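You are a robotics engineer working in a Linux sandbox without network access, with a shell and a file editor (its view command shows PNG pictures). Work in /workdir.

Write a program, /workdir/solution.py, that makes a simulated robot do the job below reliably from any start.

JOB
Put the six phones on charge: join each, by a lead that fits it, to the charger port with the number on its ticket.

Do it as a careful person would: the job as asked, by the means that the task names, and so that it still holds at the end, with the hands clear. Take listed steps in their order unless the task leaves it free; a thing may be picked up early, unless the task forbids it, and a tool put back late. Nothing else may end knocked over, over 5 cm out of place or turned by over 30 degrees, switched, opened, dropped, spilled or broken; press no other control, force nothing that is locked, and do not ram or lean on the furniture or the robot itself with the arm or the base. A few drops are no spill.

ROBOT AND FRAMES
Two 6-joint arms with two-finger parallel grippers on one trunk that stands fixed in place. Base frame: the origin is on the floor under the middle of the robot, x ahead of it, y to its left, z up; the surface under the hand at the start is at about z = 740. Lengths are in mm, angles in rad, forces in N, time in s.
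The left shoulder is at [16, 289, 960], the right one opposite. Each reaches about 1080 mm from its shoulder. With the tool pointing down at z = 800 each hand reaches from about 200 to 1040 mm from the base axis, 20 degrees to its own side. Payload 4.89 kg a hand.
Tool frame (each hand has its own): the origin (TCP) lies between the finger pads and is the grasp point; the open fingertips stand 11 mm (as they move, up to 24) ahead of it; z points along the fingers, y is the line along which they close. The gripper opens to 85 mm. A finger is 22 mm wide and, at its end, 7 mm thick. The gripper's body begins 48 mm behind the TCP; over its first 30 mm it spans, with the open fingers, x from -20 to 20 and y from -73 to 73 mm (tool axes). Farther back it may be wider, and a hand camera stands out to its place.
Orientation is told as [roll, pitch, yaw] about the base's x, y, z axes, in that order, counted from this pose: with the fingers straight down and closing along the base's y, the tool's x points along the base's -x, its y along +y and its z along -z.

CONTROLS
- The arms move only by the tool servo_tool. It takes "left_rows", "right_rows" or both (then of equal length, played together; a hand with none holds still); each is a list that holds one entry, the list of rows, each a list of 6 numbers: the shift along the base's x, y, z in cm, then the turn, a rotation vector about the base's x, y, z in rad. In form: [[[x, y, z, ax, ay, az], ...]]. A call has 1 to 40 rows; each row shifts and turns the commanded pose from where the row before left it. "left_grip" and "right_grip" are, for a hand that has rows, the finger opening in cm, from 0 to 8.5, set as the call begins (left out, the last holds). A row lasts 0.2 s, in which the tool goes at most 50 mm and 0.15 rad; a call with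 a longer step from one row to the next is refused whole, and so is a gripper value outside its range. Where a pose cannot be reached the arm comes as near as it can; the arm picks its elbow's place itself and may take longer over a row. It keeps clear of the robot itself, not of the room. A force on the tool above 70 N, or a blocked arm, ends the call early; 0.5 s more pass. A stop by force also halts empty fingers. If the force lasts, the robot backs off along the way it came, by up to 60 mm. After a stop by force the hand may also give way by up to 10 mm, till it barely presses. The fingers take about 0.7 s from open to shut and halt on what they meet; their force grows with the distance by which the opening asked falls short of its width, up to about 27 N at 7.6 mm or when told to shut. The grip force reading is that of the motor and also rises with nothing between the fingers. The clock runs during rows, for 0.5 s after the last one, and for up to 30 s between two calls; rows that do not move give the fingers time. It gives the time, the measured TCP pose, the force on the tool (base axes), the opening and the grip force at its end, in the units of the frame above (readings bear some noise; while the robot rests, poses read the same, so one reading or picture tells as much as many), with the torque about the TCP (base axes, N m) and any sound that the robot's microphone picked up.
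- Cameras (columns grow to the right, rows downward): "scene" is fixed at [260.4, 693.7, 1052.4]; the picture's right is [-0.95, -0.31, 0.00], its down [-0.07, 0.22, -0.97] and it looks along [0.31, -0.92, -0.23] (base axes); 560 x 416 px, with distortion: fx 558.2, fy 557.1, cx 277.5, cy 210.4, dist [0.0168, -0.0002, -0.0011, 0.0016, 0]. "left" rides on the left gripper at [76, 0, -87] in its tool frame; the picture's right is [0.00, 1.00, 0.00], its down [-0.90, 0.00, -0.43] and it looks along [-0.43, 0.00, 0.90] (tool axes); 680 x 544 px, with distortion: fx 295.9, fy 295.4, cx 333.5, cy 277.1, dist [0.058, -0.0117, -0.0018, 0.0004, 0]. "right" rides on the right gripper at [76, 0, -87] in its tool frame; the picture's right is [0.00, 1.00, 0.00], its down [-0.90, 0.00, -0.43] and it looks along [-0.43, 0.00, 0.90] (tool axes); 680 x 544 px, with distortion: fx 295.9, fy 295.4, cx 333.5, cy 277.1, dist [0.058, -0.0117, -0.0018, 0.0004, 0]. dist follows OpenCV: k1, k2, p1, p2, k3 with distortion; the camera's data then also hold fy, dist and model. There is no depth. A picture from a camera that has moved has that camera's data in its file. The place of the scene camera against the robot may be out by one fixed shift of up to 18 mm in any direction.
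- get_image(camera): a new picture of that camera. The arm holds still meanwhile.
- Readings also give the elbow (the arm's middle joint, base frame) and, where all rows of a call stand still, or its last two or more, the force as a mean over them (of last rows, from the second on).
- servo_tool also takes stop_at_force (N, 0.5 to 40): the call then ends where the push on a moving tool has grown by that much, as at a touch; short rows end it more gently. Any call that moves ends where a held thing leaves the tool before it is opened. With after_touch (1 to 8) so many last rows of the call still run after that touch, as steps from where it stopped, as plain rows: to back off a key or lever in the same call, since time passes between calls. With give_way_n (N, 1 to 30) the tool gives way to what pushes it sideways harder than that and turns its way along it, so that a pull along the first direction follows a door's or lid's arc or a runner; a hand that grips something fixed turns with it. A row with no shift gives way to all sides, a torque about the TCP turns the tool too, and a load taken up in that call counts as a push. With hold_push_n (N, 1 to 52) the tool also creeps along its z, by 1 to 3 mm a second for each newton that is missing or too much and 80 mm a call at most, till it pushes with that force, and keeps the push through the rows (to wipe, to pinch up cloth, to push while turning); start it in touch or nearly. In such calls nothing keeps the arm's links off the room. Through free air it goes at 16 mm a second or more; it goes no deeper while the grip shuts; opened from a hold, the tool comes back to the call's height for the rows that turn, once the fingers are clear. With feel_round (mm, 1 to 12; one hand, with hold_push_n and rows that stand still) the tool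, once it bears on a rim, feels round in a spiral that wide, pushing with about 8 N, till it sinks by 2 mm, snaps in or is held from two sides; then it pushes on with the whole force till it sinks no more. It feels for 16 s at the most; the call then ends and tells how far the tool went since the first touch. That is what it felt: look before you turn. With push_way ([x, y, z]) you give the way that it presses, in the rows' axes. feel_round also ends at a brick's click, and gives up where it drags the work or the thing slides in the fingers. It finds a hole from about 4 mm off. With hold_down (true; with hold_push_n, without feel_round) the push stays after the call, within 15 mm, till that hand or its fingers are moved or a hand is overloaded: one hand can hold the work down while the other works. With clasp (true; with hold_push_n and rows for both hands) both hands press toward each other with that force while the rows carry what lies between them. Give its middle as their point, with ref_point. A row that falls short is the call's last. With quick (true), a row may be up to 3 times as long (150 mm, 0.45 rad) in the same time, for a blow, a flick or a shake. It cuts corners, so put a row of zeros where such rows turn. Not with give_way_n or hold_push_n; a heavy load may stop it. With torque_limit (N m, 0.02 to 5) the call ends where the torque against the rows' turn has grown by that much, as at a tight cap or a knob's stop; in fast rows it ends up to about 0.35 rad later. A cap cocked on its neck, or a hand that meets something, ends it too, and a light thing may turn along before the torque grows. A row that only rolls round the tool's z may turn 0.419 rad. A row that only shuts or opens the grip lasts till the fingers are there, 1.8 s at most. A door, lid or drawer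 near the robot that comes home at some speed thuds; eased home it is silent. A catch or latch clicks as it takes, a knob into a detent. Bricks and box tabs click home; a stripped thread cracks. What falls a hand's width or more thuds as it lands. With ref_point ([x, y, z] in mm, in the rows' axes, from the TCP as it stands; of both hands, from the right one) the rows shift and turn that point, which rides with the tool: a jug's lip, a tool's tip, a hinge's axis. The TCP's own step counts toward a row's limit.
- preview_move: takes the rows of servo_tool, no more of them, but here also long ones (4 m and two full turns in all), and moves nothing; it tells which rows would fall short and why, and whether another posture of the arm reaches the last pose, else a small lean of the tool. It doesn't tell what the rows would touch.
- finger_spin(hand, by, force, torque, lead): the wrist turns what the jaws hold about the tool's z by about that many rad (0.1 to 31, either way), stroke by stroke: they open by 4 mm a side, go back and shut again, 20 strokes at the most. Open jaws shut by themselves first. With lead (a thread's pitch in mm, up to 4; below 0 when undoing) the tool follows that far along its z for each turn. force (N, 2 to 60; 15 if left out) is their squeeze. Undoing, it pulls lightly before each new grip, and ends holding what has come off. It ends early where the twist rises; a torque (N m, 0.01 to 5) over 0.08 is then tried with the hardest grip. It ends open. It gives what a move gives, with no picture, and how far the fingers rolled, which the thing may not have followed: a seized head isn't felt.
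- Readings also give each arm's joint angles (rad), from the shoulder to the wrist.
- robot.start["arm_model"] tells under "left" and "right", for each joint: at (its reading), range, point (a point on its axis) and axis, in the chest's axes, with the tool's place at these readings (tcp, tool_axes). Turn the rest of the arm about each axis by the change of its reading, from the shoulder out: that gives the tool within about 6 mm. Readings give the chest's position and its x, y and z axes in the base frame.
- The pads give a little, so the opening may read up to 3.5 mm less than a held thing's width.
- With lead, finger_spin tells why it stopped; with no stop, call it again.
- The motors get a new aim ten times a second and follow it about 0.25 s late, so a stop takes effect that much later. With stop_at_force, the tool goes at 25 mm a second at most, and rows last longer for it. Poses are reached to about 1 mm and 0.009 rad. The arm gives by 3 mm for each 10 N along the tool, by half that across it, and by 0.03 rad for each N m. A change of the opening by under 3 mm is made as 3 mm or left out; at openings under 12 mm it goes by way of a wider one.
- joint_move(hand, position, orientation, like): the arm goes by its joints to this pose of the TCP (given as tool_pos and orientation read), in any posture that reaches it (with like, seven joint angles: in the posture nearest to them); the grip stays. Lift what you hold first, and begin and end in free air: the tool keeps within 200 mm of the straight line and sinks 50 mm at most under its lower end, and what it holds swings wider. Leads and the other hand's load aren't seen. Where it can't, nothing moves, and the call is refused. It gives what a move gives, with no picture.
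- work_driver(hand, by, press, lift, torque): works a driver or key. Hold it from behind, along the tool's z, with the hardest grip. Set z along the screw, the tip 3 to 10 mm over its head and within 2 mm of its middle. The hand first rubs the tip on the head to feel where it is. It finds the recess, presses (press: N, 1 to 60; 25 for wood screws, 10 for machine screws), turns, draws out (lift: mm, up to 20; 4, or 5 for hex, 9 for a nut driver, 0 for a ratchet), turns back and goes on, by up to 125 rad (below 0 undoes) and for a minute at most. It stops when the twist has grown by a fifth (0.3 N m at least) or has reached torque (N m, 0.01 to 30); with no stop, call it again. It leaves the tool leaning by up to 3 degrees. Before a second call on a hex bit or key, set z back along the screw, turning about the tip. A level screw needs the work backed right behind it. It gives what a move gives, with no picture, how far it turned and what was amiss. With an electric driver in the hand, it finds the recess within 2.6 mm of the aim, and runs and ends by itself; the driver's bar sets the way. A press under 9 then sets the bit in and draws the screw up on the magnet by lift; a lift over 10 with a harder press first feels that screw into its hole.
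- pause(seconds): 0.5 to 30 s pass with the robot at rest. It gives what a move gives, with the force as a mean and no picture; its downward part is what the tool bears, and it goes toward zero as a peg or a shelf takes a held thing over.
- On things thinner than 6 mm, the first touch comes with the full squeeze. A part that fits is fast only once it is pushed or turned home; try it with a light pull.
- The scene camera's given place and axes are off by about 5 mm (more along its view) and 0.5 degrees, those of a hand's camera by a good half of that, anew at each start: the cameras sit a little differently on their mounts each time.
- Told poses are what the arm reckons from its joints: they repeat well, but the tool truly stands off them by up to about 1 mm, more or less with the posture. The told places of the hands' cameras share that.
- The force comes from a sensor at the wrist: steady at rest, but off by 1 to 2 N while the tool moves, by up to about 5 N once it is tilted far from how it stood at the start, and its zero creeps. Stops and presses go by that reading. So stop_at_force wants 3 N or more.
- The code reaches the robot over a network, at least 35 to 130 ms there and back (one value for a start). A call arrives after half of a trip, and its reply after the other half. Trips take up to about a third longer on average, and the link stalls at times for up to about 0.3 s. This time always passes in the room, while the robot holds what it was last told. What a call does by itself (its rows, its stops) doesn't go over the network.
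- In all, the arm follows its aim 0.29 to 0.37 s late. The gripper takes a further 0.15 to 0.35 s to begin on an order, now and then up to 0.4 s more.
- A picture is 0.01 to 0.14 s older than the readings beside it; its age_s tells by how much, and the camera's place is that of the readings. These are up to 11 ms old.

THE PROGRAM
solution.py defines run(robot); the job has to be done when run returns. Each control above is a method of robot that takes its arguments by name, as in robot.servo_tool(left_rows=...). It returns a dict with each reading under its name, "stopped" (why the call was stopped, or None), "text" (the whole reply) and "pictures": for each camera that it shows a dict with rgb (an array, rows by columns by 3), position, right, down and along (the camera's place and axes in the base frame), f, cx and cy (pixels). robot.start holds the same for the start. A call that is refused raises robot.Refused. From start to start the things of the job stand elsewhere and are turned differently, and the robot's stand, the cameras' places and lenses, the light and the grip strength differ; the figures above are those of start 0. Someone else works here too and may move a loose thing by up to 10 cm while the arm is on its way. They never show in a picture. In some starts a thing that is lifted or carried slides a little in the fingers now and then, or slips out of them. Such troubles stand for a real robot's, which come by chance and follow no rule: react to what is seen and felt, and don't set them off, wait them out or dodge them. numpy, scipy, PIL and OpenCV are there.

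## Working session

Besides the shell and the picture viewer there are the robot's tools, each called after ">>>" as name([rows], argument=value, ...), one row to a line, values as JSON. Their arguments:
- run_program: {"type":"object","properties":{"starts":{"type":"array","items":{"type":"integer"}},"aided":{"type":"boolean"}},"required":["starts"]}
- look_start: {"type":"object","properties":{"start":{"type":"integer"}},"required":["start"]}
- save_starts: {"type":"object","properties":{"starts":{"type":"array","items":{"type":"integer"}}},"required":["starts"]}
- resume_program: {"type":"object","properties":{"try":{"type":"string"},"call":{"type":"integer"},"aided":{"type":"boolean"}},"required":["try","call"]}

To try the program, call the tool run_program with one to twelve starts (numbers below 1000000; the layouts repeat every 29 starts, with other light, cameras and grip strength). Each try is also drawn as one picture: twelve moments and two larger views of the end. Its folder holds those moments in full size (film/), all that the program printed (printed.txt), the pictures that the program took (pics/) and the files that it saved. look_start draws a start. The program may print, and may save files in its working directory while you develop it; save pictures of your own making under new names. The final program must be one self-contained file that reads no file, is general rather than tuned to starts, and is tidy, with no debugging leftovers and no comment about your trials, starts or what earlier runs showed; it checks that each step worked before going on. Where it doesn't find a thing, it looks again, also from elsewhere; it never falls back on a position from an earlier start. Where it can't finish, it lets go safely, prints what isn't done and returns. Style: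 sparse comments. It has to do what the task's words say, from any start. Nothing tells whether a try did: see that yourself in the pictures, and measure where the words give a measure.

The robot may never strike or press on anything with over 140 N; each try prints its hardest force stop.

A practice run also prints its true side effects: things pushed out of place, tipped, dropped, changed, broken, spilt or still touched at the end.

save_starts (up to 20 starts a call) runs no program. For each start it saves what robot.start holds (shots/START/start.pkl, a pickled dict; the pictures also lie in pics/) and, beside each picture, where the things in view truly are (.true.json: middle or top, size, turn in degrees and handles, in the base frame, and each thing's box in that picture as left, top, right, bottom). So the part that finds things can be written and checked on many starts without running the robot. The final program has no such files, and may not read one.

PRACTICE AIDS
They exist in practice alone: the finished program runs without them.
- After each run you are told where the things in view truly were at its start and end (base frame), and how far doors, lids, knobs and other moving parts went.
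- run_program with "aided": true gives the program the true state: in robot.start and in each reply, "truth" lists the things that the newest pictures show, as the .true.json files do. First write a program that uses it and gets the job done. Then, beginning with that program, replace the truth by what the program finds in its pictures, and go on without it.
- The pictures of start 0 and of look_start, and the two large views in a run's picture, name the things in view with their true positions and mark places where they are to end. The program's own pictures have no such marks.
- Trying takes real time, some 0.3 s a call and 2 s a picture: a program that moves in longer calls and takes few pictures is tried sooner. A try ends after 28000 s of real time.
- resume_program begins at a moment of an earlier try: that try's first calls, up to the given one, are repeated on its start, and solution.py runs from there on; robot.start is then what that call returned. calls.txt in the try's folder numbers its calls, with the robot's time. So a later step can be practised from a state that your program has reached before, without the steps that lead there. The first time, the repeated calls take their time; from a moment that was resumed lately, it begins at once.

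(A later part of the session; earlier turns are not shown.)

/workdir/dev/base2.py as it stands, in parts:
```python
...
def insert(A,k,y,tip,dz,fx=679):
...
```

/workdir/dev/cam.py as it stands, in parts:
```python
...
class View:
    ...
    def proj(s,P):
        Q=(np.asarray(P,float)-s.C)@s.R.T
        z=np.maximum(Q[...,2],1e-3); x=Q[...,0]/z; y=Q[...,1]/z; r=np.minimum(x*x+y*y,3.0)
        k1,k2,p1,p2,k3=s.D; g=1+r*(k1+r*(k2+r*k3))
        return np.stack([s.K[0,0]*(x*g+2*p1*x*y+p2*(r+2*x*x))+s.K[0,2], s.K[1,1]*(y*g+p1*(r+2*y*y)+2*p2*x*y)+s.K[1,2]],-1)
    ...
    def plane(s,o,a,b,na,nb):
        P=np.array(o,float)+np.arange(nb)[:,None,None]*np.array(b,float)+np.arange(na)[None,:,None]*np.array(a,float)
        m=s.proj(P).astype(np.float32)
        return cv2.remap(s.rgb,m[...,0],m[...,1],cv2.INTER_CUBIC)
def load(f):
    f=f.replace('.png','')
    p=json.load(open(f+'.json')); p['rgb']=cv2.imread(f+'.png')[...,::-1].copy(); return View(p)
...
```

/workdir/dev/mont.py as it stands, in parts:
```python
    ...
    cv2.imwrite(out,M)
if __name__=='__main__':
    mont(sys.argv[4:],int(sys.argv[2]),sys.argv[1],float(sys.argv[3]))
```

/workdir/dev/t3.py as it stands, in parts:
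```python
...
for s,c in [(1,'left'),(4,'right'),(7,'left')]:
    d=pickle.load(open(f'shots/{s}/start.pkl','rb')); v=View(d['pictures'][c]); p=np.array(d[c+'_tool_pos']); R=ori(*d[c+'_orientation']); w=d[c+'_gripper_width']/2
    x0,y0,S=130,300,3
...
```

```bash
cd /workdir; cat > dev/pads.py <<'E'
import sys,pickle,time; sys.path.insert(0,'dev')
from cam import *; from base import *; from mont import mont
from scipy import ndimage, optimize
def tool_view(d,c):
    v=View(d['pictures'][c]); p=np.array(d[c+'_tool_pos']); R=ori(*d[c+'_orientation'])
    v.C=R.T@(v.C-p); v.R=v.R@R; return v
def edges(w,k):
    X,a,b,z0,z1=k; P=[];N=[];G=[]
    for s in (1,-1):
        for z in np.linspace(z0+2,z1-4,16): P.append([X,s*(w/2+a),z]); N.append([0,s,0]); G.append(0)
        for z in np.linspace(z0+2,z1-14,12): P.append([X,s*(w/2+b),z]); N.append([0,-s,0]); G.append(1)
        for y in np.linspace(a+1,b-1,6): P.append([X,s*(w/2+y),z0]); N.append([0,0,1]); G.append(2)
    return np.array(P,float),np.array(N,float),np.array(G)
def moved(v,q,P):
    C=v.C+q[:3]; Q=(P-C)@Rot.from_rotvec(q[3:]).as_matrix()+v.C
    return v.proj(Q)
def samp(L,uv): return ndimage.map_coordinates(L,[uv[...,1],uv[...,0]],order=1,mode='nearest')
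def measure(v,w,k):
    g=v.rgb.astype(np.float32).mean(2); P,N,G=edges(w,k)
    L=cv2.GaussianBlur(g,(0,0),1.5); best=None
    a=np.arange(-5,5.1,.5); T=np.stack(np.meshgrid(a,a,a),-1).reshape(-1,1,3)
    sc=np.sqrt(np.clip(samp(L,v.proj(P+.6*N-T))-samp(L,v.proj(P-.6*N-T)),0,None)).sum(1)
    q=np.r_[T[sc.argmax(),0],0,0,0]
    L=cv2.GaussianBlur(g,(0,0),.7)
    for reach in (3,2):
        uv=moved(v,q,P); t=moved(v,q,P+np.cross(N,[1,0,0]))-uv; n=t[:,::-1]*[1,-1]; n/=np.linalg.norm(n,axis=1)[:,None]
        n*=np.sign(((moved(v,q,P+N)-uv)*n).sum(1))[:,None]
        s=np.arange(-reach,reach+.01,.1)
        pr=samp(L,uv[:,None]+(s[None,:,None]+.7)*n[:,None])-samp(L,uv[:,None]+(s[None,:,None]-.7)*n[:,None])
        wt=np.clip(pr-.6*pr.max(1)[:,None],1e-6,None)
        e=uv+((wt*s).sum(1)/wt.sum(1))[:,None]*n; st=pr.max(1)
        f=lambda q:np.r_[((moved(v,q,P)-e)*n).sum(1)/.3,q[:3]/2,q[3:]/.003]
        q=optimize.least_squares(f,q,loss='soft_l1',x_scale=[1,1,1,.003,.003,.003]).x
    return q,e,n,st,((moved(v,q,P)-e)*n).sum(1),G
if __name__=='__main__':
    D=[(tool_view(d,c),d[c+'_gripper_width']) for d in [pickle.load(open(f'shots/{s}/start.pkl','rb')) for s in range(32)] for c in ('left','right')]
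    k=np.array([11,1.3,6.5,-26.5,11])
    for it in range(4):
        M=[measure(v,w,k) for v,w in D]
        Q=np.array([m[0] for m in M]); print(k,'mean',Q.mean(0).round(4),'sd',Q.std(0).round(4))
        r=np.array([m[4] for m in M]); G=M[0][5]; print([(r[:,G==g].mean().round(2),r[:,G==g].std().round(2),np.array([m[3] for m in M])[:,G==g].min().round(1)) for g in range(3)])
        def f(x):
            kk=np.r_[x[:4],k[4]]; out=[]
            for i,((v,w),m) in enumerate(zip(D,M)):
                q=x[4+6*i:10+6*i]; P=edges(w,kk)[0]
                out+= [((moved(v,q,P)-m[1])*m[2]).sum(1)/.3,q[:3]/1.5,q[3:]/.003]
            return np.concatenate(out)
        n=len(G)+6; S=np.zeros((n*len(D),4+6*len(D)),bool); S[:,:4]=1
        for i in range(len(D)): S[n*i:n*i+n,4+6*i:10+6*i]=1
        x=optimize.least_squares(f,np.r_[k[:4],Q.ravel()],jac_sparsity=S,x_scale=np.r_[[1]*4,[1,1,1,.003,.003,.003]*len(D)],max_nfev=30).x
        k=np.r_[x[:4],k[4]].round(2)
    print(np.c_[Q[:,:3].round(2),np.degrees(Q[:,3:]).round(2),np.abs(r).mean(1).round(2),[w for v,w in D]])
E
time python3 dev/pads.py
```

```text
[ 11.    1.3   6.5 -26.5  11. ] mean [-5.954e-01 -8.390e-02  3.550e-01 -5.000e-04 -1.300e-03  5.000e-04] sd [2.3904e+00 1.6835e+00 2.9108e+00 2.8000e-03 2.8000e-03 3.9000e-03]
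[(np.float64(-0.1), np.float64(0.21), np.float32(-0.0)), (np.float64(-0.13), np.float64(0.12), np.float32(-5.1)), (np.float64(0.03), np.float64(0.3), np.float32(-0.3))]
[ 36.83 -15.68 -12.57 -49.9   11.  ] mean [-9.660e-02 -1.244e-01  3.271e-01 -1.200e-03  2.000e-04 -7.000e-04] sd [1.5661 1.4319 2.0056 0.0047 0.0063 0.0063]
[(np.float64(0.04), np.float64(0.97), np.float32(-19.3)), (np.float64(0.05), np.float64(0.92), np.float32(-27.1)), (np.float64(0.0), np.float64(0.22), np.float32(9.5))]
[ 49.62 -24.34 -22.22 -61.96  11.  ] mean [ 0.0485  0.1927  0.1387 -0.0017  0.0003 -0.0002] sd [2.0678 1.9029 2.2187 0.005  0.0073 0.0091]
[(np.float64(0.04), np.float64(1.13), np.float32(-26.9)), (np.float64(0.04), np.float64(1.05), np.float32(-20.9)), (np.float64(0.01), np.float64(0.19), np.float32(0.4))]
[ 59.04 -30.82 -29.45 -70.76  11.  ] mean [-8.460e-02  5.745e-01  5.383e-01  5.000e-04  2.500e-03  2.200e-03] sd [2.0071 2.4354 2.4842 0.0041 0.0051 0.0097]
[(np.float64(0.04), np.float64(1.17), np.float32(-11.9)), (np.float64(0.03), np.float64(1.17), np.float32(-16.3)), (np.float64(-0.01), np.float64(0.72), np.float32(-2.2))]
[[-1.00e-01  1.19e+00  4.60e-01  3.00e-02  6.00e-01  2.30e-01  8.10e-01
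   8.52e+01]
 [ 1.62e+00 -4.73e+00  3.30e-01 -7.00e-02  0.00e+00  6.60e-01  8.30e-01
   8.52e+01]
 [-4.59e+00  4.16e+00 -1.18e+00 -4.90e-01  2.80e-01 -4.60e-01  7.50e-01
   8.51e+01]
 [-1.89e+00  2.02e+00  2.98e+00 -1.70e-01  5.70e-01  5.90e-01  8.10e-01
   8.51e+01]
 [-1.19e+00  1.00e-01  1.40e-01  4.70e-01  6.00e-02  6.40e-01  8.80e-01
   8.51e+01]
 [-1.02e+00  8.50e-01  2.48e+00  3.00e-02 -4.00e-02  9.40e-01  1.05e+00
   8.51e+01]
 [ 8.70e-01  3.37e+00 -4.25e+00 -3.30e-01 -5.20e-01  4.70e-01  9.90e-01
   8.53e+01]
 [-2.09e+00 -1.23e+00  1.24e+00  1.40e-01  2.10e-01  1.30e-01  9.10e-01
   8.53e+01]
 [-7.50e-01 -8.00e-02 -5.70e-01  4.10e-01  1.60e-01  1.42e+00  9.10e-01
   8.53e+01]
 [ 3.50e-01 -7.90e-01 -3.30e-01  1.40e-01  3.00e-02  4.00e-02  6.40e-01
   8.53e+01]
 [-4.90e-01 -1.66e+00  2.90e-01  5.90e-01  6.00e-02 -4.40e-01  9.00e-01
   8.53e+01]
 [ 1.18e+00 -7.20e-01 -7.40e-01 -0.00e+00 -7.00e-02 -1.10e-01  8.10e-01
   8.53e+01]
 [-3.60e-01 -1.79e+00  4.99e+00  7.00e-02  4.00e-02  5.30e-01  1.07e+00
   8.51e+01]
 [-4.90e-01 -1.23e+00 -1.80e-01  0.00e+00  6.10e-01  1.40e-01  7.10e-01
   8.51e+01]
 [ 2.09e+00  2.25e+00  3.42e+00 -9.00e-02  1.20e-01 -3.80e-01  1.03e+00
   8.53e+01]
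 [ 4.00e-02 -4.96e+00 -4.63e+00  4.80e-01  1.40e-01 -1.10e+00  8.60e-01
   8.53e+01]
 [ 3.38e+00 -9.10e-01  2.54e+00  1.10e-01  8.00e-02  2.70e-01  1.02e+00
   8.51e+01]
 [-1.03e+00 -7.10e-01 -8.00e-01 -1.60e-01  1.80e-01 -9.00e-02  7.20e-01
   8.51e+01]
 [-3.50e-01  5.90e-01 -5.70e-01 -2.40e-01  5.00e-01 -4.10e-01  6.60e-01
   8.53e+01]
 [-2.10e-01  5.00e-02 -2.10e-01 -1.50e-01  1.20e-01 -1.00e-02  8.50e-01
   8.53e+01]
 [ 2.47e+00  4.49e+00  4.59e+00 -1.60e-01 -1.00e-01  3.90e-01  9.60e-01
   8.52e+01]
 [-1.25e+00  7.00e-02  4.20e-01 -1.10e-01  5.50e-01 -3.80e-01  6.50e-01
   8.52e+01]
 [-8.00e-02 -1.89e+00 -1.19e+00  3.90e-01 -8.00e-02  3.90e-01  7.20e-01
   8.52e+01]
 [-9.20e-01  1.60e+00  1.51e+00 -1.20e-01  6.00e-01  6.00e-01  8.70e-01
   8.52e+01]
 [-1.04e+00 -8.60e-01  2.06e+00  8.00e-02  2.20e-01  2.20e-01  7.60e-01
   8.50e+01]
 [-4.60e-01  2.90e-01  5.20e-01  2.00e-02  4.10e-01  3.90e-01  7.50e-01
   8.50e+01]
 [ 1.32e+00 -1.14e+00 -4.00e-01  8.00e-02 -1.50e-01  1.12e+00  8.10e-01
   8.50e+01]
 [-1.86e+00 -8.00e-01  4.03e+00 -3.90e-01 -2.20e-01 -1.00e-01  1.10e+00
   8.50e+01]
 [ 5.15e+00 -1.40e+00  2.90e+00 -4.00e-02 -8.00e-02 -1.00e-02  8.60e-01
   8.52e+01]
 [ 8.00e-01 -7.80e-01  5.50e-01  9.00e-02 -0.00e+00 -1.40e-01  6.90e-01
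   8.52e+01]
 [-3.10e-01  1.53e+00 -1.01e+00 -3.60e-01  5.10e-01 -3.40e-01  7.70e-01
   8.51e+01]
 [-3.90e-01 -7.50e-01 -1.34e+00  1.40e-01  5.60e-01  2.00e-02  9.10e-01
   8.51e+01]
 [-1.03e+00  5.28e+00 -2.17e+00  1.90e-01 -6.00e-02  7.00e-02  9.20e-01
   8.52e+01]
 [-1.00e+00 -3.30e-01  8.00e-01 -1.80e-01  9.00e-02 -3.20e-01  6.40e-01
   8.52e+01]
 [-2.12e+00  8.30e-01  3.61e+00 -7.00e-02  2.40e-01 -1.20e-01  1.09e+00
   8.52e+01]
 [ 3.00e-02 -3.51e+00 -4.77e+00 -2.50e-01  3.70e-01 -7.50e-01  8.30e-01
   8.52e+01]
 [-1.35e+00  1.56e+00  1.36e+00  1.30e-01  5.00e-02 -9.00e-02  8.90e-01
   8.51e+01]
 [ 1.48e+00  1.20e-01  4.50e-01 -3.00e-01  1.00e-01 -1.10e-01  8.60e-01
   8.51e+01]
 [-2.56e+00  5.27e+00 -9.50e-01  5.00e-02  5.00e-02  5.20e-01  9.60e-01
   8.51e+01]
 [ 1.96e+00  3.93e+00 -3.06e+00  4.00e-02  7.30e-01 -2.90e-01  7.70e-01
   8.51e+01]
 [ 2.39e+00 -5.43e+00 -1.71e+00  1.30e-01  4.30e-01 -9.80e-01  8.00e-01
   8.52e+01]
 [ 1.69e+00  1.54e+00  1.50e-01  2.20e-01  2.60e-01 -3.00e-02  7.00e-01
   8.52e+01]
 [-2.50e+00  1.29e+00  1.55e+00  1.40e-01 -1.50e-01  1.55e+00  8.40e-01
   8.52e+01]
 [-2.09e+00 -1.11e+00  1.38e+00  1.70e-01 -4.40e-01  5.60e-01  9.00e-01
   8.52e+01]
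 [ 2.46e+00  2.28e+00  4.93e+00  1.30e-01  1.90e-01  5.90e-01  9.20e-01
   8.52e+01]
 [-1.00e-01  5.74e+00  5.09e+00  2.40e-01 -3.40e-01  1.55e+00  7.80e-01
   8.52e+01]
 [-3.25e+00  9.80e-01  1.85e+00 -2.20e-01  6.60e-01  2.20e-01  9.90e-01
   8.52e+01]
 [-1.57e+00  2.70e-01  1.49e+00  3.40e-01  2.00e-02  1.34e+00  8.90e-01
   8.52e+01]
 [-1.96e+00  4.61e+00 -1.02e+00  1.20e-01 -4.00e-02  7.00e-02  9.90e-01
   8.52e+01]
 [ 4.72e+00  3.65e+00 -2.93e+00 -2.90e-01 -2.10e-01 -4.70e-01  7.50e-01
   8.52e+01]
 [ 1.23e+00  8.90e-01  5.30e-01 -2.60e-01  2.80e-01  1.40e-01  7.70e-01
   8.52e+01]
 [-3.50e-01  5.35e+00  1.35e+00  1.30e-01  4.00e-02  5.00e-01  9.50e-01
   8.52e+01]
 [ 3.81e+00 -1.51e+00 -2.95e+00  1.90e-01  8.70e-01  4.90e-01  9.40e-01
   8.53e+01]
 [ 3.87e+00  3.60e+00 -4.50e+00 -1.40e-01  4.60e-01  2.40e-01  9.70e-01
   8.53e+01]
 [-3.27e+00  1.35e+00  4.72e+00  9.00e-02 -1.00e-01 -6.30e-01  8.70e-01
   8.51e+01]
 [-4.33e+00 -1.35e+00  4.57e+00 -4.00e-02 -2.80e-01 -5.80e-01  1.00e+00
   8.51e+01]
 [ 8.90e-01 -7.60e-01  3.40e-01  1.00e-01  1.00e-02  4.80e-01  7.70e-01
   8.52e+01]
 [ 2.00e-01  3.20e-01 -5.40e-01  3.60e-01  3.60e-01  1.60e-01  8.20e-01
   8.52e+01]
 [ 1.34e+00 -1.61e+00 -1.00e+00 -1.80e-01  3.00e-01 -1.30e-01  7.50e-01
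   8.51e+01]
 [ 8.60e-01  1.20e-01 -2.50e-01 -1.00e-02 -1.00e-01  1.90e-01  7.60e-01
   8.51e+01]
 [-3.40e+00  2.19e+00  4.71e+00  9.00e-02 -1.40e-01  1.00e-01  8.60e-01
   8.52e+01]
 [-1.70e-01 -4.60e-01 -2.24e+00 -1.80e-01  1.60e-01 -3.40e-01  8.30e-01
   8.52e+01]
 [-3.50e-01  2.30e+00  7.60e-01  6.20e-01 -1.20e-01 -2.00e-01  9.10e-01
   8.52e+01]
 [ 6.50e-01  3.24e+00  4.87e+00  9.00e-02  2.00e-01 -7.20e-01  1.01e+00
   8.52e+01]]
real	3m24.477s
user	2m26.711s
sys	0m16.414s
```

```bash
cd /workdir; cat > dev/pads2.py <<'E'
from pads import *
np.set_printoptions(suppress=True,precision=2,linewidth=150)
def measure(v,w,k):
    g=v.rgb.astype(np.float32).mean(2); P,N,G=edges(w,k)
    L=cv2.GaussianBlur(g,(0,0),1.5)
    a=np.arange(-8,8.1,.8); T=np.stack(np.meshgrid(a,a,a),-1).reshape(-1,1,3)
    sc=np.sqrt(np.clip(samp(L,v.proj((P+.7*N)[::2]-T))-samp(L,v.proj((P-.7*N)[::2]-T)),0,None)).sum(1)
    q=np.r_[T[sc.argmax(),0],0,0,0]
    L=cv2.GaussianBlur(g,(0,0),.7)
    for reach in (4,2,2):
        uv=moved(v,q,P); t=moved(v,q,P+np.cross(N,[1,0,0]))-uv; n=t[:,::-1]*[1,-1]; n/=np.linalg.norm(n,axis=1)[:,None]
        n*=np.sign(((moved(v,q,P+N)-uv)*n).sum(1))[:,None]
        s=np.arange(-reach,reach+.01,.1)
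        pr=samp(L,uv[:,None]+(s[None,:,None]+.7)*n[:,None])-samp(L,uv[:,None]+(s[None,:,None]-.7)*n[:,None])
        wt=np.clip(pr-.6*pr.max(1)[:,None],1e-6,None)
        e=uv+((wt*s).sum(1)/wt.sum(1))[:,None]*n; st=pr.max(1)
        f=lambda q:np.r_[((moved(v,q,P)-e)*n).sum(1)/.3,q[:3]/3,q[3:]/.003]
        q=optimize.least_squares(f,q,loss='soft_l1',x_scale=[1,1,1,.003,.003,.003]).x
    return q,e,n,st,((moved(v,q,P)-e)*n).sum(1),G
D=[(tool_view(d,c),d[c+'_gripper_width']) for d in [pickle.load(open(f'shots/{s}/start.pkl','rb')) for s in range(32)] for c in ('left','right')]
for k in ([11,1.27,6.5,-26.5,11],):
    M=[measure(v,85.15,k) for v,w in D]
    Q=np.array([m[0] for m in M]); Q[:,3:]*=57.3; print(k,'mean',Q.mean(0),'sd',Q.std(0))
    r=np.array([m[4] for m in M]); G=M[0][5]; print([(r[:,G==g].mean().round(2),r[:,G==g].std().round(2),np.array([m[3] for m in M])[:,G==g].min().round(1)) for g in range(3)])
    print(r.mean(0))
    print(np.c_[Q,np.abs(r).mean(1),[np.median(m[3][G==2]) for m in M]])
E
time python3 dev/pads2.py
```

```text
[11, 1.27, 6.5, -26.5, 11] mean [-0.63 -0.15  0.47 -0.04 -0.08 -0.  ] sd [2.43 1.65 3.16 0.14 0.12 0.12]
[(np.float64(-0.14), np.float64(0.17), np.float32(13.7)), (np.float64(-0.18), np.float64(0.11), np.float32(19.2)), (np.float64(0.02), np.float64(0.21), np.float32(8.4))]
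[-0.25 -0.23 -0.22 -0.2  -0.2  -0.17 -0.18 -0.17 -0.14 -0.14 -0.13 -0.11 -0.09 -0.11 -0.06  0.28 -0.19 -0.19 -0.19 -0.18 -0.19 -0.13 -0.17 -0.09
 -0.17 -0.16 -0.17 -0.15  0.24  0.12  0.01 -0.04 -0.05 -0.02 -0.22 -0.21 -0.22 -0.22 -0.19 -0.2  -0.19 -0.19 -0.18 -0.18 -0.15 -0.16 -0.15 -0.15
 -0.14  0.31 -0.25 -0.25 -0.23 -0.23 -0.21 -0.18 -0.19 -0.15 -0.18 -0.16 -0.16 -0.13  0.    0.   -0.01 -0.01 -0.01  0.02]
[[-0.84  1.17  3.43 -0.09 -0.05  0.08  0.2  20.46]
 [ 2.45  0.55 -3.83 -0.08 -0.02  0.01  0.07 17.5 ]
 [-2.01 -2.38  2.33  0.16 -0.08 -0.02  0.15 20.39]
 [-3.95  0.68  4.83 -0.03 -0.36 -0.13  0.15 24.56]
 [-1.27 -0.18 -1.21 -0.08  0.07  0.08  0.18 24.34]
 [-1.13 -0.03  4.64 -0.05 -0.2  -0.08  0.26 28.73]
 [-0.48 -0.02 -1.49 -0.12 -0.1  -0.15  0.1  24.8 ]
 [-1.32 -2.28 -4.42 -0.11  0.14 -0.16  0.08 21.85]
 [-1.54 -0.44 -2.09  0.07  0.02 -0.    0.14 28.96]
 [-1.96 -2.87  0.32  0.02 -0.01 -0.1   0.11 19.33]
 [-0.24 -3.34  1.27 -0.08 -0.11 -0.01  0.24 25.72]
 [-0.53 -0.96 -1.5   0.11 -0.22  0.01  0.15 28.67]
 [-4.58  2.99  3.23 -0.19 -0.19 -0.01  0.25 30.45]
 [-0.01 -1.19  0.66 -0.09 -0.12  0.04  0.18 27.94]
 [ 2.39 -1.71 -2.81 -0.04 -0.07 -0.05  0.16 24.97]
 [ 1.63 -1.35 -2.9  -0.12 -0.26  0.16  0.25 32.69]
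 [-1.73  2.2  -2.2   0.12 -0.   -0.04  0.17 24.46]
 [-1.28 -1.6  -1.3  -0.16 -0.08  0.2   0.16 24.6 ]
 [-0.53 -0.05 -0.27  0.04 -0.07 -0.11  0.14 25.02]
 [ 0.57  2.21  1.53 -0.08 -0.3   0.05  0.27 33.44]
 [-4.13  1.89  3.23 -0.13 -0.11 -0.06  0.14 24.79]
 [-1.43  1.91  3.36  0.23 -0.06 -0.01  0.15 29.34]
 [-1.11 -4.06 -4.19 -0.02 -0.15 -0.01  0.17 34.37]
 [-1.34  0.71  0.88  0.27 -0.12 -0.25  0.21 31.96]
 [-4.28 -0.21  8.   -0.07 -0.25  0.05  0.22 28.41]
 [-3.36 -1.13  3.68 -0.17 -0.23  0.2   0.15 24.67]
 [ 3.64 -1.07 -2.84  0.36 -0.02 -0.12  0.07 18.14]
 [ 5.84  0.29 -5.   -0.26 -0.15  0.49  0.15 21.06]
 [-5.37 -2.87  8.58  0.21  0.02 -0.08  0.11 18.38]
 [-0.79 -0.42  2.94 -0.06 -0.15 -0.28  0.26 38.06]
 [-0.15  2.07 -3.03 -0.05 -0.14 -0.03  0.19 26.75]
 [ 1.55 -0.53 -4.2   0.06  0.   -0.07  0.25 24.72]
 [ 2.98  0.85  0.83 -0.07 -0.04  0.06  0.19 26.6 ]
 [-1.72 -1.37  4.58  0.16 -0.05  0.06  0.21 27.02]
 [-1.72  2.28  2.01 -0.01 -0.09  0.07  0.21 21.76]
 [-0.96 -0.45  0.89 -0.08 -0.12  0.01  0.19 25.66]
 [-4.49 -0.23  1.64  0.06  0.04 -0.1   0.22 28.73]
 [ 3.07 -0.87  2.13 -0.02 -0.05  0.2   0.14 21.61]
 [ 1.43  0.29 -1.17 -0.19 -0.02 -0.01  0.14 27.64]
 [-6.3   0.55  4.06 -0.13 -0.05 -0.01  0.23 24.84]
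 [ 0.46 -0.31 -0.94  0.06  0.17 -0.1   0.07 25.6 ]
 [ 2.35  2.26  1.65  0.18 -0.13 -0.08  0.22 20.63]
 [-0.45 -1.09 -0.88 -0.14 -0.11  0.09  0.15 33.45]
 [ 1.73 -0.73  1.59  0.08  0.06 -0.09  0.24 35.08]
 [-2.76 -0.15  4.11  0.07 -0.5  -0.14  0.27 26.9 ]
 [ 3.76 -1.75 -3.88  0.02 -0.13 -0.    0.19 28.43]
 [-5.16  0.62  3.99 -0.15 -0.18 -0.08  0.19 24.51]
 [-2.58 -2.28  0.85  0.   -0.09  0.15  0.19 33.75]
 [ 0.86  0.09 -0.03  0.08 -0.01 -0.06  0.14 26.16]
 [ 0.27  0.    3.89 -0.12 -0.26  0.12  0.26 30.64]
 [-0.06  1.45  2.19 -0.27 -0.03  0.14  0.2  24.71]
 [-2.5   0.29 -1.33 -0.48  0.12 -0.    0.1  26.88]
 [-0.67  0.23  2.   -0.25 -0.06  0.11  0.12 16.26]
 [-0.46  1.05 -2.07 -0.04 -0.08  0.12  0.13 23.82]
 [ 0.4   0.54 -2.18 -0.06  0.   -0.14  0.15 21.57]
 [-0.49 -1.62 -1.93 -0.01 -0.03  0.02  0.12 24.87]
 [ 2.2  -0.43  1.49 -0.27 -0.03  0.08  0.1  14.23]
 [-2.68  0.41  0.47  0.15 -0.13 -0.04  0.11 31.49]
 [ 3.45 -2.67 -2.92  0.03  0.07  0.08  0.09 23.93]
 [ 1.19 -1.26  0.19 -0.12 -0.13  0.06  0.17 27.13]
 [-0.9   4.45 -1.81 -0.18  0.04 -0.16  0.11 20.66]
 [ 1.47 -0.43 -7.22  0.06  0.25 -0.11  0.13 26.71]
 [-2.04  3.79  2.53 -0.23 -0.2   0.07  0.24 27.73]
 [-2.63 -0.78  5.64  0.02 -0.23 -0.15  0.18 27.89]]
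real	0m25.601s
user	0m15.511s
sys	0m3.044s
```

```bash
cd /workdir; cat > dev/core.py <<'E'
import cv2
import numpy as np
from scipy import ndimage, optimize
from scipy.spatial.transform import Rotation

TABLE = 740.0
OPEN = 85.0
UP = np.array([0.0, 0.0, 1.0])
STILL = [0.0] * 6


class Unable(Exception):
    pass


def attitude(yaw=0.0, pitch=0.0, roll=0.0):
    return Rotation.from_euler("xyz", [roll, pitch, yaw]).as_matrix() @ np.diag([-1.0, 1.0, -1.0])


def sample(image, uv):
    return ndimage.map_coordinates(image, [uv[..., 1], uv[..., 0]], order=1, mode="nearest")


def blur(image, sigma):
    return cv2.GaussianBlur(image, (0, 0), sigma)


def disc(size):
    return cv2.getStructuringElement(cv2.MORPH_ELLIPSE, (size, size))


class View:
    """A picture with its camera; fix is the mount's shift and turn in the camera's axes."""

    def __init__(self, picture, fix=np.zeros(6)):
        u, _, v = np.linalg.svd([picture[k] for k in ("right", "down", "along")])
        self.origin = np.asarray(picture["position"], float) + fix[:3] @ u @ v
        self.axes = Rotation.from_rotvec(fix[3:]).as_matrix() @ u @ v
        self.focal = np.array([picture["f"], picture.get("fy", picture["f"])])
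        self.centre = np.array([picture["cx"], picture["cy"]])
        self.dist = np.asarray(picture.get("dist", np.zeros(5)), float)
        self.rgb = picture["rgb"]

    def project(self, points):
        q = (np.asarray(points, float) - self.origin) @ self.axes.T
        depth = np.maximum(q[..., 2], 1e-3)
        x, y = q[..., 0] / depth, q[..., 1] / depth
        r = np.minimum(x * x + y * y, 3.0)
        k1, k2, p1, p2, k3 = self.dist
        gain = 1 + r * (k1 + r * (k2 + r * k3))
        bent = [x * gain + 2 * p1 * x * y + p2 * (r + 2 * x * x), y * gain + p1 * (r + 2 * y * y) + 2 * p2 * x * y]
        return np.stack(bent, -1) * self.focal + self.centre

    def drop(self, points, height):
        """Where the lines of sight through points meet a level plane."""
        rays = np.asarray(points, float) - self.origin
        return self.origin + rays * ((height - self.origin[2]) / rays[..., 2:])

    def warp(self, image, points):
        uv = self.project(points).astype(np.float32)
        return cv2.remap(image, uv[..., 0], uv[..., 1], cv2.INTER_LINEAR)


def calibrate(picture, position, axes, opening):
    """The hand camera's mounting error, from the grey backs of the two open finger pads."""
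    spots = []
    for side in (1, -1):
        inner, outer = side * (opening / 2 + 1.27), side * (opening / 2 + 6.5)
        spots += [[11, inner, z, 0, side, 0] for z in np.linspace(-24.5, 5, 16)]
        spots += [[11, outer, z, 0, -side, 0] for z in np.linspace(-24.5, -3, 12)]
        spots += [[11, y, -26.5, 0, 0, 1] for y in np.linspace(inner + 1.5 * side, outer - side, 6)]
    spots = np.array(spots)
    points, inward = position + spots[:, :3] @ axes.T, spots[:, 3:] @ axes.T
    grey = picture["rgb"].astype(np.float32).mean(2)
    view, soft = View(picture), blur(grey, 1.5)
    steps = [np.arange(-span, span + 0.1, 0.8) for span in (7.2, 7.2, 12.8)]
    shifts = np.stack(np.meshgrid(*steps), -1).reshape(-1, 1, 3)
    bright, dark = (sample(soft, view.project((points + s * inward)[::2] - shifts @ view.axes)) for s in (0.7, -0.7))
    fix = np.r_[shifts[np.sqrt(np.clip(bright - dark, 0, None)).sum(1).argmax(), 0], 0, 0, 0]
    grey = blur(grey, 0.7)
    spread = np.array([2, 2, 4, 0.003, 0.003, 0.003])
    for reach in (4, 2, 2):
        view = View(picture, fix)
        uv = view.project(points)
        normal = (view.project(points + np.cross(inward, axes[:, 0])) - uv)[:, ::-1] * [1, -1]
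        normal *= ((view.project(points + inward) - uv) * normal).sum(1, keepdims=True)
        normal /= np.linalg.norm(normal, axis=1, keepdims=True)
        offsets = np.arange(-reach, reach + 0.01, 0.1)
        bright, dark = (sample(grey, uv[:, None] + (offsets[:, None] + s) * normal[:, None]) for s in (0.7, -0.7))
        weight = np.clip(bright - dark - 0.6 * (bright - dark).max(1, keepdims=True), 1e-6, None)
        edge = uv + (weight @ offsets / weight.sum(1))[:, None] * normal

        def misfit(f):
            return np.r_[((View(picture, f).project(points) - edge) * normal).sum(1) / 0.3, f / spread]

        fix = optimize.least_squares(misfit, fix, loss="soft_l1", x_scale=spread).x
    return fix, np.abs(misfit(fix)[:-6]).mean() * 0.3


class Hand:
    """One arm: its readings, its commanded pose and its camera."""

    def __init__(self, robot, side):
        self.robot, self.side = robot, side
        self.sign = 1 if side == "left" else -1
        self.read(robot.start)
        self.aim, self.aim_axes = self.position, self.axes
        picture = robot.start["pictures"][side]
        self.fix, _ = calibrate(picture, self.position, self.axes, self.opening)
        self.lens = (View(picture, self.fix).origin - self.position) @ self.axes

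    def read(self, reply):
        self.position = np.array(reply[self.side + "_tool_pos"])
        self.axes = attitude(*reply[self.side + "_orientation"][::-1])
        self.force = np.array(reply[self.side + "_force"])
        self.opening = reply[self.side + "_gripper_width"]

    def rows(self, path, step):
        rows = []
        for position, axes in path:
            shift = np.asarray(position) - self.aim
            turn = Rotation.from_matrix(axes @ self.aim_axes.T).as_rotvec()
            count = int(np.ceil(max(1, np.linalg.norm(shift) / step, np.linalg.norm(turn) / 0.14)))
            rows += [np.r_[shift / 10, turn] / count] * count
            self.aim, self.aim_axes = np.array(position, float), axes
        return [list(map(float, row)) for row in rows]

    def viewpoint(self, lens, axes):
        """The tool pose that puts the camera at lens."""
        return np.asarray(lens, float) - axes @ self.lens, axes

    def look(self):
        return View(self.robot.get_image(camera=self.side)["pictures"][self.side], self.fix)


def move(paths, step=45.0, grip=None, rest=0, **options):
    """Play the hands' paths, lists of (position, axes), together."""
    rows = {hand: hand.rows(path, step) for hand, path in paths.items()}
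    length = max(map(len, rows.values())) + rest
    for first in range(0, length, 40):
        orders = dict(options)
        for hand, own in rows.items():
            orders[hand.side + "_rows"] = [(own + [STILL] * length)[first:min(first + 40, length)]]
            if grip is not None:
                orders[hand.side + "_grip"] = float(grip) / 10
        reply = hand.robot.servo_tool(**orders)
        if reply["stopped"]:
            break
    for hand in paths:
        hand.read(reply)
        if reply["stopped"]:
            hand.aim, hand.aim_axes = hand.position, hand.axes
    return reply


def level_grid(x0, x1, y0, y1, height, cell=1.0):
    x, y = np.meshgrid(np.arange(x0, x1, cell), np.arange(y0, y1, cell), indexing="ij")
    return np.stack([x, y, np.full_like(x, height)], -1)


def find_charger(view):
    """Front face x and middle y of the one broad white box with dark print on it."""
    grid = level_grid(450, 1150, -500, 400, TABLE + 56, 2.0)
    rgb = view.warp(view.rgb, grid).astype(np.float32)
    low = rgb.min(2)
    pale = (low > 0.72 * rgb.max(2)) & (low > 0.5 * np.percentile(low, 99))
    solid = ndimage.binary_fill_holes(cv2.morphologyEx(pale.astype(np.uint8), cv2.MORPH_CLOSE, disc(3)))
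    labels, count = ndimage.label(cv2.morphologyEx(solid.astype(np.uint8), cv2.MORPH_OPEN, np.ones((17, 25))))
    for label in range(1, count + 1):
        blob = labels == label
        points = grid[blob]
        depth, width = np.ptp(points[:, :2], axis=0)
        if 70 < depth < 200 and 160 < width < 280 and (~pale[blob]).mean() > 0.02:
            rear = points[points[:, 0] > points[:, 0].max() - 60]
            front = view.drop([np.percentile(points[:, 0], 0.5), 0, TABLE + 56], TABLE)[0]
            return front, (rear[:, 1].min() + rear[:, 1].max()) / 2
    return None
E
cat > dev/collect.py <<'E'
import pickle, json
from core import *
class Rec:
    def __init__(s,robot): s.robot=robot; s.start=robot.start; s.Refused=robot.Refused; s.log=[]; s.tag=''
    def __getattr__(s,n):
        def f(**k):
            r=getattr(s.robot,n)(**k); s.log.append((s.tag,n,k,dict(r)))
            if r.get('stopped'): print('STOP',s.tag,r['stopped'])
            return r
        return f
def run(robot):
    import time; t0=time.time(); print('t0',t0)
    robot=Rec(robot)
    try: go(robot)
    finally:
        pickle.dump((dict(robot.start),robot.log),open('log.pkl','wb')); print('t1',time.time(),time.time()-t0)
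def go(robot):
    L,R=Hand(robot,'left'),Hand(robot,'right')
    park={L:(np.array([480,380,1120]),attitude()),R:(np.array([480,-380,1120]),attitude())}
    robot.tag='over'
    move({L:[L.viewpoint([620,20,1090],attitude(0,-.35))],R:[park[R]]},rest=1)
    face,yc=find_charger(L.look()); print(face,yc)
    robot.tag='near'
    move({h:[h.viewpoint([face-170,yc+h.sign*180,1020],attitude(0,-.3))] for h in (L,R)},rest=1); L.look(); R.look()
    robot.tag='far'
    move({h:[h.viewpoint([face-170,yc+h.sign*180,1020],attitude(0,.3))] for h in (L,R)},rest=1); L.look(); r=robot.get_image(camera='right')
    truth=[t for t in robot.start['truth'] if 'plug' in t['name']]
    for h,o in ((L,R),(R,L)):
        robot.tag='top'
        move({h:[h.viewpoint([face-60,yc+h.sign*230,960],attitude(0,-.35))],o:[park[o]]},rest=1); h.look()
        if h is R: move({h:[h.viewpoint([face-60,yc,960],attitude(0,-.35))]},rest=1); h.look()
        robot.tag='front'
        for y in (315,230,148,75,0,-60):
            move({h:[h.viewpoint([face-128,yc+h.sign*y,843],attitude(0,-.6))]},rest=1); h.look()
        robot.tag='close'
        for t in truth:
            if (t['centre'][1]>yc+30)==(h is L):
                A=attitude(np.radians(t['yaw']+90),-.35); c=np.array(t['centre'])
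                move({h:[h.viewpoint(c-165*A[:,2],A)]},rest=1); h.look()
E
cat > solution.py <<'E'
import sys
sys.path.insert(0,'/workdir/dev')
from collect import run
E
python3 - <<'E'
import sys,pickle,time; sys.path.insert(0,'/workdir/dev')
from core import *
for s in range(0,29):
    d=pickle.load(open(f'/workdir/shots/{s}/start.pkl','rb')); o=[]
    for c in ('left','right'):
        t=time.time(); fix,e=calibrate(d['pictures'][c],np.array(d[c+'_tool_pos']),attitude(*d[c+'_orientation'][::-1]),d[c+'_gripper_width'])
        o+=[fix[:3].round(1),round(e,2),np.round(find_charger(View(d['pictures'][c],fix)) or 0),round(time.time()-t,1)]
    print(s,*o)
E
```

```text
0 [ 1.2 -0.8  3.4] 0.19 [ 682. -118.] 0.5 [ 0.5 -0.6 -4.6] 0.06 [ 681. -118.] 0.4
1 [-2.3  0.8  3. ] 0.14 0 0.4 [0.6 1.5 6.1] 0.15 [781. -70.] 0.4
2 [-0.2  1.6 -0.5] 0.18 [ 783. -117.] 0.4 [-0.  -1.1  4.7] 0.23 [ 780. -121.] 0.5
3 [-0.   1.  -1.3] 0.08 [ 829. -151.] 0.8 [-2.3  3.  -3.6] 0.07 0 0.5
4 [-0.5  2.2 -1.3] 0.12 0 0.5 [-2.9  1.5  1. ] 0.09 [779. -70.] 0.4
5 [-3.3 -0.4  1.1] 0.23 [682. -66.] 0.4 [-1.   1.  -1.2] 0.15 [680. -43.] 0.4
6 [2.9 2.6 5. ] 0.25 0 0.4 [-1.2 -0.3  0.6] 0.15 [829. -30.] 0.4
7 [-1.7 -1.  -3.7] 0.14 [681. -68.] 0.4 [-1.4 -0.2 -3.5] 0.22 [681. -32.] 0.5
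8 [ 2.2  2.4 -1.2] 0.16 [780. -65.] 0.5 [-1.6  1.7 -0.6] 0.15 0 0.7
9 [-0.1  0.5 -0.1] 0.13 [680. -90.] 0.6 [ 2.2 -1.3  1. ] 0.22 [680. -75.] 0.6
10 [1.8 2.2 4.7] 0.13 [681. -66.] 0.6 [ 1.8 -0.2  3.6] 0.14 [681. -70.] 0.5
11 [-4.1  2.7 -3.3] 0.15 [ 731. -143.] 0.7 [0.6 0.7 1.4] 0.2 [ 732. -120.] 0.9
12 [-0.2  0.3  9.2] 0.22 [ 832. -149.] 0.5 [-1.1  1.4  4.9] 0.15 [ 831. -105.] 0.6
13 [-1.1 -2.1 -4. ] 0.06 [ 781. -113.] 0.7 [ 0.3 -3.2 -6.9] 0.14 [780. -85.] 0.6
14 [-2.8  1.1 10. ] 0.1 [680. -66.] 0.7 [-0.4 -0.6  3. ] 0.26 [681. -73.] 0.8
15 [ 2.1  1.4 -2.6] 0.18 [681. -54.] 0.9 [-0.5  0.3 -4.4] 0.22 [680. -69.] 0.7
16 [ 0.9 -3.1 -0.6] 0.19 [683. -68.] 0.7 [-1.4 -0.5  4.8] 0.17 [681. -69.] 0.7
17 [2.3 0.6 2.5] 0.2 0 0.4 [-0.5  0.5  1.2] 0.16 [781. -84.] 0.5
18 [-0.2  3.3  3.5] 0.22 0 0.4 [-1.  -3.6  0.6] 0.13 0 0.4
19 [ 0.4 -0.8 -1.6] 0.13 [781. -67.] 0.4 [0.6 3.9 6.4] 0.22 0 0.4
20 [-0.3 -0.1 -1.1] 0.06 0 0.4 [ 2.2 -2.9  0.4] 0.2 [830. -58.] 0.4
21 [-1.1  0.7 -0.6] 0.13 [781. -90.] 0.4 [-0.7 -2.3  0.7] 0.23 [784. -22.] 0.4
22 [-0.1  0.5  4.9] 0.26 0 0.4 [-1.8 -1.7 -5.2] 0.18 0 0.7
23 [0.6 2.8 5.8] 0.17 0 0.9 [-2.3  1.9  1.8] 0.18 [780. -68.] 0.7
24 [ 0.1 -0.8 -0.4] 0.13 [ 733. -166.] 0.7 [ 0.  -2.1  3.4] 0.24 0 0.7
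25 [ 1.5 -0.9  2. ] 0.2 0 0.7 [ 0.3  2.7 -0.1] 0.08 0 0.7
26 [ 0.3 -0.4  2. ] 0.1 0 0.5 [ 1.   1.2 -1.8] 0.11 0 0.4
27 [ 0.5  0.5 -2.1] 0.13 [680. -61.] 0.4 [-1.7  1.3 -1.5] 0.12 [679. -69.] 0.4
28 [-0.4 -2.7  0.4] 0.09 0 0.4 [0.4 2.1 1.6] 0.09 [780. -70.] 0.4
```

>>> run_program(starts=[4,12,22,25], aided=true)

```text
start 4: the program ran to its end; ended at 54 s after 58 calls; force stops 0; side effects: none; picture: runs/014_start4/film.png
truly, at the start (base frame, mm): white charging lead middle [565.0, 253.0, 742.0]; wide plug middle [660.0, 214.0, 744.0], turned -98.0 degrees; small flat plug middle [666.0, 265.0, 744.0], turned -98.0 degrees; black charging lead middle [540.0, 79.0, 742.0]; wide plug middle [643.0, 74.0, 744.0], turned -78.0 degrees; round pin plug middle [634.0, 126.0, 744.0], turned -78.0 degrees; white charging lead middle [613.0, 26.0, 744.0]; wide plug middle [701.0, -2.0, 744.0], turned -110.0 degrees; small flat plug middle [718.0, 47.0, 744.0], turned -110.0 degrees; white charging lead middle [631.0, -44.0, 742.0]; wide plug middle [732.0, -56.0, 744.0], turned -111.0 degrees; small flat plug middle [712.0, -104.0, 744.0], turned -111.0 degrees; black charging lead middle [553.0, -161.0, 742.0]; wide plug middle [654.0, -143.0, 744.0], turned -94.0 degrees; round pin plug middle [652.0, -195.0, 744.0], turned -94.0 degrees; white charging lead middle [646.0, -415.0, 742.0]
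truly, at the end (base frame, mm): white charging lead middle [565.0, 253.0, 742.0]; wide plug middle [660.0, 214.0, 744.0], turned -98.0 degrees; small flat plug middle [666.0, 265.0, 744.0], turned -98.0 degrees; black charging lead middle [540.0, 79.0, 742.0]; wide plug middle [643.0, 74.0, 744.0], turned -78.0 degrees; round pin plug middle [634.0, 126.0, 744.0], turned -78.0 degrees; white charging lead middle [613.0, 26.0, 744.0]; wide plug middle [701.0, -2.0, 744.0], turned -110.0 degrees; small flat plug middle [718.0, 47.0, 744.0], turned -110.0 degrees; white charging lead middle [631.0, -44.0, 742.0]; wide plug middle [732.0, -56.0, 744.0], turned -111.0 degrees; small flat plug middle [712.0, -104.0, 744.0], turned -111.0 degrees; black charging lead middle [553.0, -161.0, 742.0]; wide plug middle [654.0, -143.0, 744.0], turned -94.0 degrees; round pin plug middle [652.0, -195.0, 744.0], turned -94.0 degrees; white charging lead middle [646.0, -415.0, 742.0]
t0 1798376649.83945
781.8212973452014 -70.0
t1 1798376753.920441 104.08099174499512

start 12: the program ran to its end; ended at 56 s after 58 calls; force stops 0; side effects: none; picture: runs/014_start12/film.png
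truly, at the start (base frame, mm): white charging lead middle [630.0, 186.0, 742.0]; wide plug middle [729.0, 156.0, 744.0], turned -92.0 degrees; small flat plug middle [730.0, 208.0, 744.0], turned -92.0 degrees; black charging lead middle [653.0, 48.0, 742.0]; wide plug middle [756.0, 50.0, 744.0], turned -74.0 degrees; round pin plug middle [744.0, 101.0, 744.0], turned -74.0 degrees; white charging lead middle [618.0, -89.0, 742.0]; wide plug middle [710.0, -57.0, 744.0], turned -55.0 degrees; small flat plug middle [702.0, -32.0, 744.0], turned -67.0 degrees; white charging lead middle [706.0, -154.0, 742.0]; wide plug middle [804.0, -180.0, 744.0], turned -120.0 degrees; small flat plug middle [778.0, -225.0, 744.0], turned -120.0 degrees; black charging lead middle [718.0, -352.0, 742.0]; wide plug middle [789.0, -278.0, 744.0], turned -58.0 degrees; round pin plug middle [818.0, -321.0, 744.0], turned -58.0 degrees; white charging lead middle [635.0, -483.0, 742.0]
truly, at the end (base frame, mm): white charging lead middle [630.0, 186.0, 742.0]; wide plug middle [729.0, 156.0, 744.0], turned -92.0 degrees; small flat plug middle [730.0, 208.0, 744.0], turned -92.0 degrees; black charging lead middle [653.0, 48.0, 742.0]; wide plug middle [756.0, 50.0, 744.0], turned -74.0 degrees; round pin plug middle [744.0, 101.0, 744.0], turned -74.0 degrees; white charging lead middle [618.0, -89.0, 742.0]; wide plug middle [710.0, -57.0, 744.0], turned -55.0 degrees; small flat plug middle [702.0, -32.0, 744.0], turned -67.0 degrees; white charging lead middle [706.0, -154.0, 742.0]; wide plug middle [804.0, -180.0, 744.0], turned -120.0 degrees; small flat plug middle [778.0, -225.0, 744.0], turned -120.0 degrees; black charging lead middle [718.0, -352.0, 742.0];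 wide plug middle [789.0, -278.0, 744.0], turned -58.0 degrees; round pin plug middle [818.0, -321.0, 744.0], turned -58.0 degrees; white charging lead middle [635.0, -483.0, 742.0]
t0 1798376649.7547493
834.3013959701143 -121.0
t1 1798376755.2725377 105.5177891254425

start 22: the program ran to its end; ended at 56 s after 58 calls; force stops 0; side effects: none; picture: runs/014_start22/film.png
truly, at the start (base frame, mm): white charging lead middle [683.0, 164.0, 744.0]; wide plug middle [782.0, 171.0, 747.0], turned -69.0 degrees; small flat plug middle [770.0, 225.0, 744.0], turned -69.0 degrees; black charging lead middle [745.0, 142.0, 742.0]; wide plug middle [831.0, 83.0, 744.0], turned -111.0 degrees; round pin plug middle [848.0, 131.0, 744.0], turned -110.0 degrees; white charging lead middle [739.0, -11.0, 742.0]; wide plug middle [814.0, -82.0, 744.0], turned -119.0 degrees; small flat plug middle [838.0, -35.0, 744.0], turned -119.0 degrees; white charging lead middle [748.0, -154.0, 742.0]; wide plug middle [847.0, -179.0, 744.0], turned -119.0 degrees; small flat plug middle [820.0, -224.0, 744.0], turned -119.0 degrees; black charging lead middle [718.0, -273.0, 742.0]; wide plug middle [816.0, -302.0, 744.0], turned -121.0 degrees; round pin plug middle [791.0, -348.0, 744.0], turned -121.0 degrees; white charging lead middle [746.0, -474.0, 742.0]
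truly, at the end (base frame, mm): white charging lead middle [683.0, 164.0, 744.0]; wide plug middle [782.0, 171.0, 747.0], turned -69.0 degrees; small flat plug middle [770.0, 225.0, 744.0], turned -69.0 degrees; black charging lead middle [745.0, 142.0, 742.0]; wide plug middle [831.0, 83.0, 744.0], turned -111.0 degrees; round pin plug middle [848.0, 131.0, 744.0], turned -110.0 degrees; white charging lead middle [739.0, -11.0, 742.0]; wide plug middle [814.0, -82.0, 744.0], turned -119.0 degrees; small flat plug middle [838.0, -35.0, 744.0], turned -119.0 degrees; white charging lead middle [748.0, -154.0, 742.0]; wide plug middle [847.0, -179.0, 744.0], turned -119.0 degrees; small flat plug middle [820.0, -224.0, 744.0], turned -119.0 degrees; black charging lead middle [718.0, -273.0, 742.0]; wide plug middle [816.0, -302.0, 744.0], turned -121.0 degrees; round pin plug middle [791.0, -348.0, 744.0], turned -121.0 degrees; white charging lead middle [746.0, -474.0, 742.0]
t0 1798376649.8180048
882.0267558589499 -120.0
t1 1798376756.0781116 106.26010775566101

start 25: the program ran to its end; ended at 58 s after 58 calls; force stops 0; side effects: none; picture: runs/014_start25/film.png
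truly, at the start (base frame, mm): white charging lead middle [748.0, 171.0, 742.0]; wide plug middle [850.0, 185.0, 744.0], turned -67.0 degrees; small flat plug middle [829.0, 233.0, 744.0], turned -67.0 degrees; black charging lead middle [708.0, 66.0, 743.0]; wide plug middle [809.0, 47.0, 745.0], turned -87.0 degrees; round pin plug middle [809.0, 97.0, 744.0], turned -85.0 degrees; white charging lead middle [750.0, 12.0, 743.0]; wide plug middle [827.0, -57.0, 744.0], turned -116.0 degrees; small flat plug middle [849.0, -9.0, 744.0], turned -117.0 degrees; white charging lead middle [706.0, -170.0, 742.0]; wide plug middle [798.0, -126.0, 744.0], turned -80.0 degrees; small flat plug middle [807.0, -178.0, 744.0], turned -80.0 degrees; black charging lead middle [736.0, -263.0, 742.0]; wide plug middle [834.0, -232.0, 744.0], turned -87.0 degrees; round pin plug middle [838.0, -284.0, 744.0], turned -87.0 degrees; white charging lead middle [626.0, -415.0, 742.0]
truly, at the end (base frame, mm): white charging lead middle [748.0, 171.0, 742.0]; wide plug middle [850.0, 185.0, 744.0], turned -67.0 degrees; small flat plug middle [829.0, 233.0, 744.0], turned -67.0 degrees; black charging lead middle [708.0, 66.0, 743.0]; wide plug middle [809.0, 47.0, 745.0], turned -87.0 degrees; round pin plug middle [809.0, 97.0, 744.0], turned -85.0 degrees; white charging lead middle [750.0, 12.0, 743.0]; wide plug middle [827.0, -57.0, 744.0], turned -116.0 degrees; small flat plug middle [849.0, -9.0, 744.0], turned -117.0 degrees; white charging lead middle [706.0, -170.0, 742.0]; wide plug middle [798.0, -126.0, 744.0], turned -80.0 degrees; small flat plug middle [807.0, -178.0, 744.0], turned -80.0 degrees; black charging lead middle [736.0, -263.0, 742.0]; wide plug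 middle [834.0, -232.0, 744.0], turned -87.0 degrees; round pin plug middle [838.0, -284.0, 744.0], turned -87.0 degrees; white charging lead middle [626.0, -415.0, 742.0]
t0 1798376649.7820563
881.971055185297 -70.0
t1 1798376758.4625545 108.6804986000061
```

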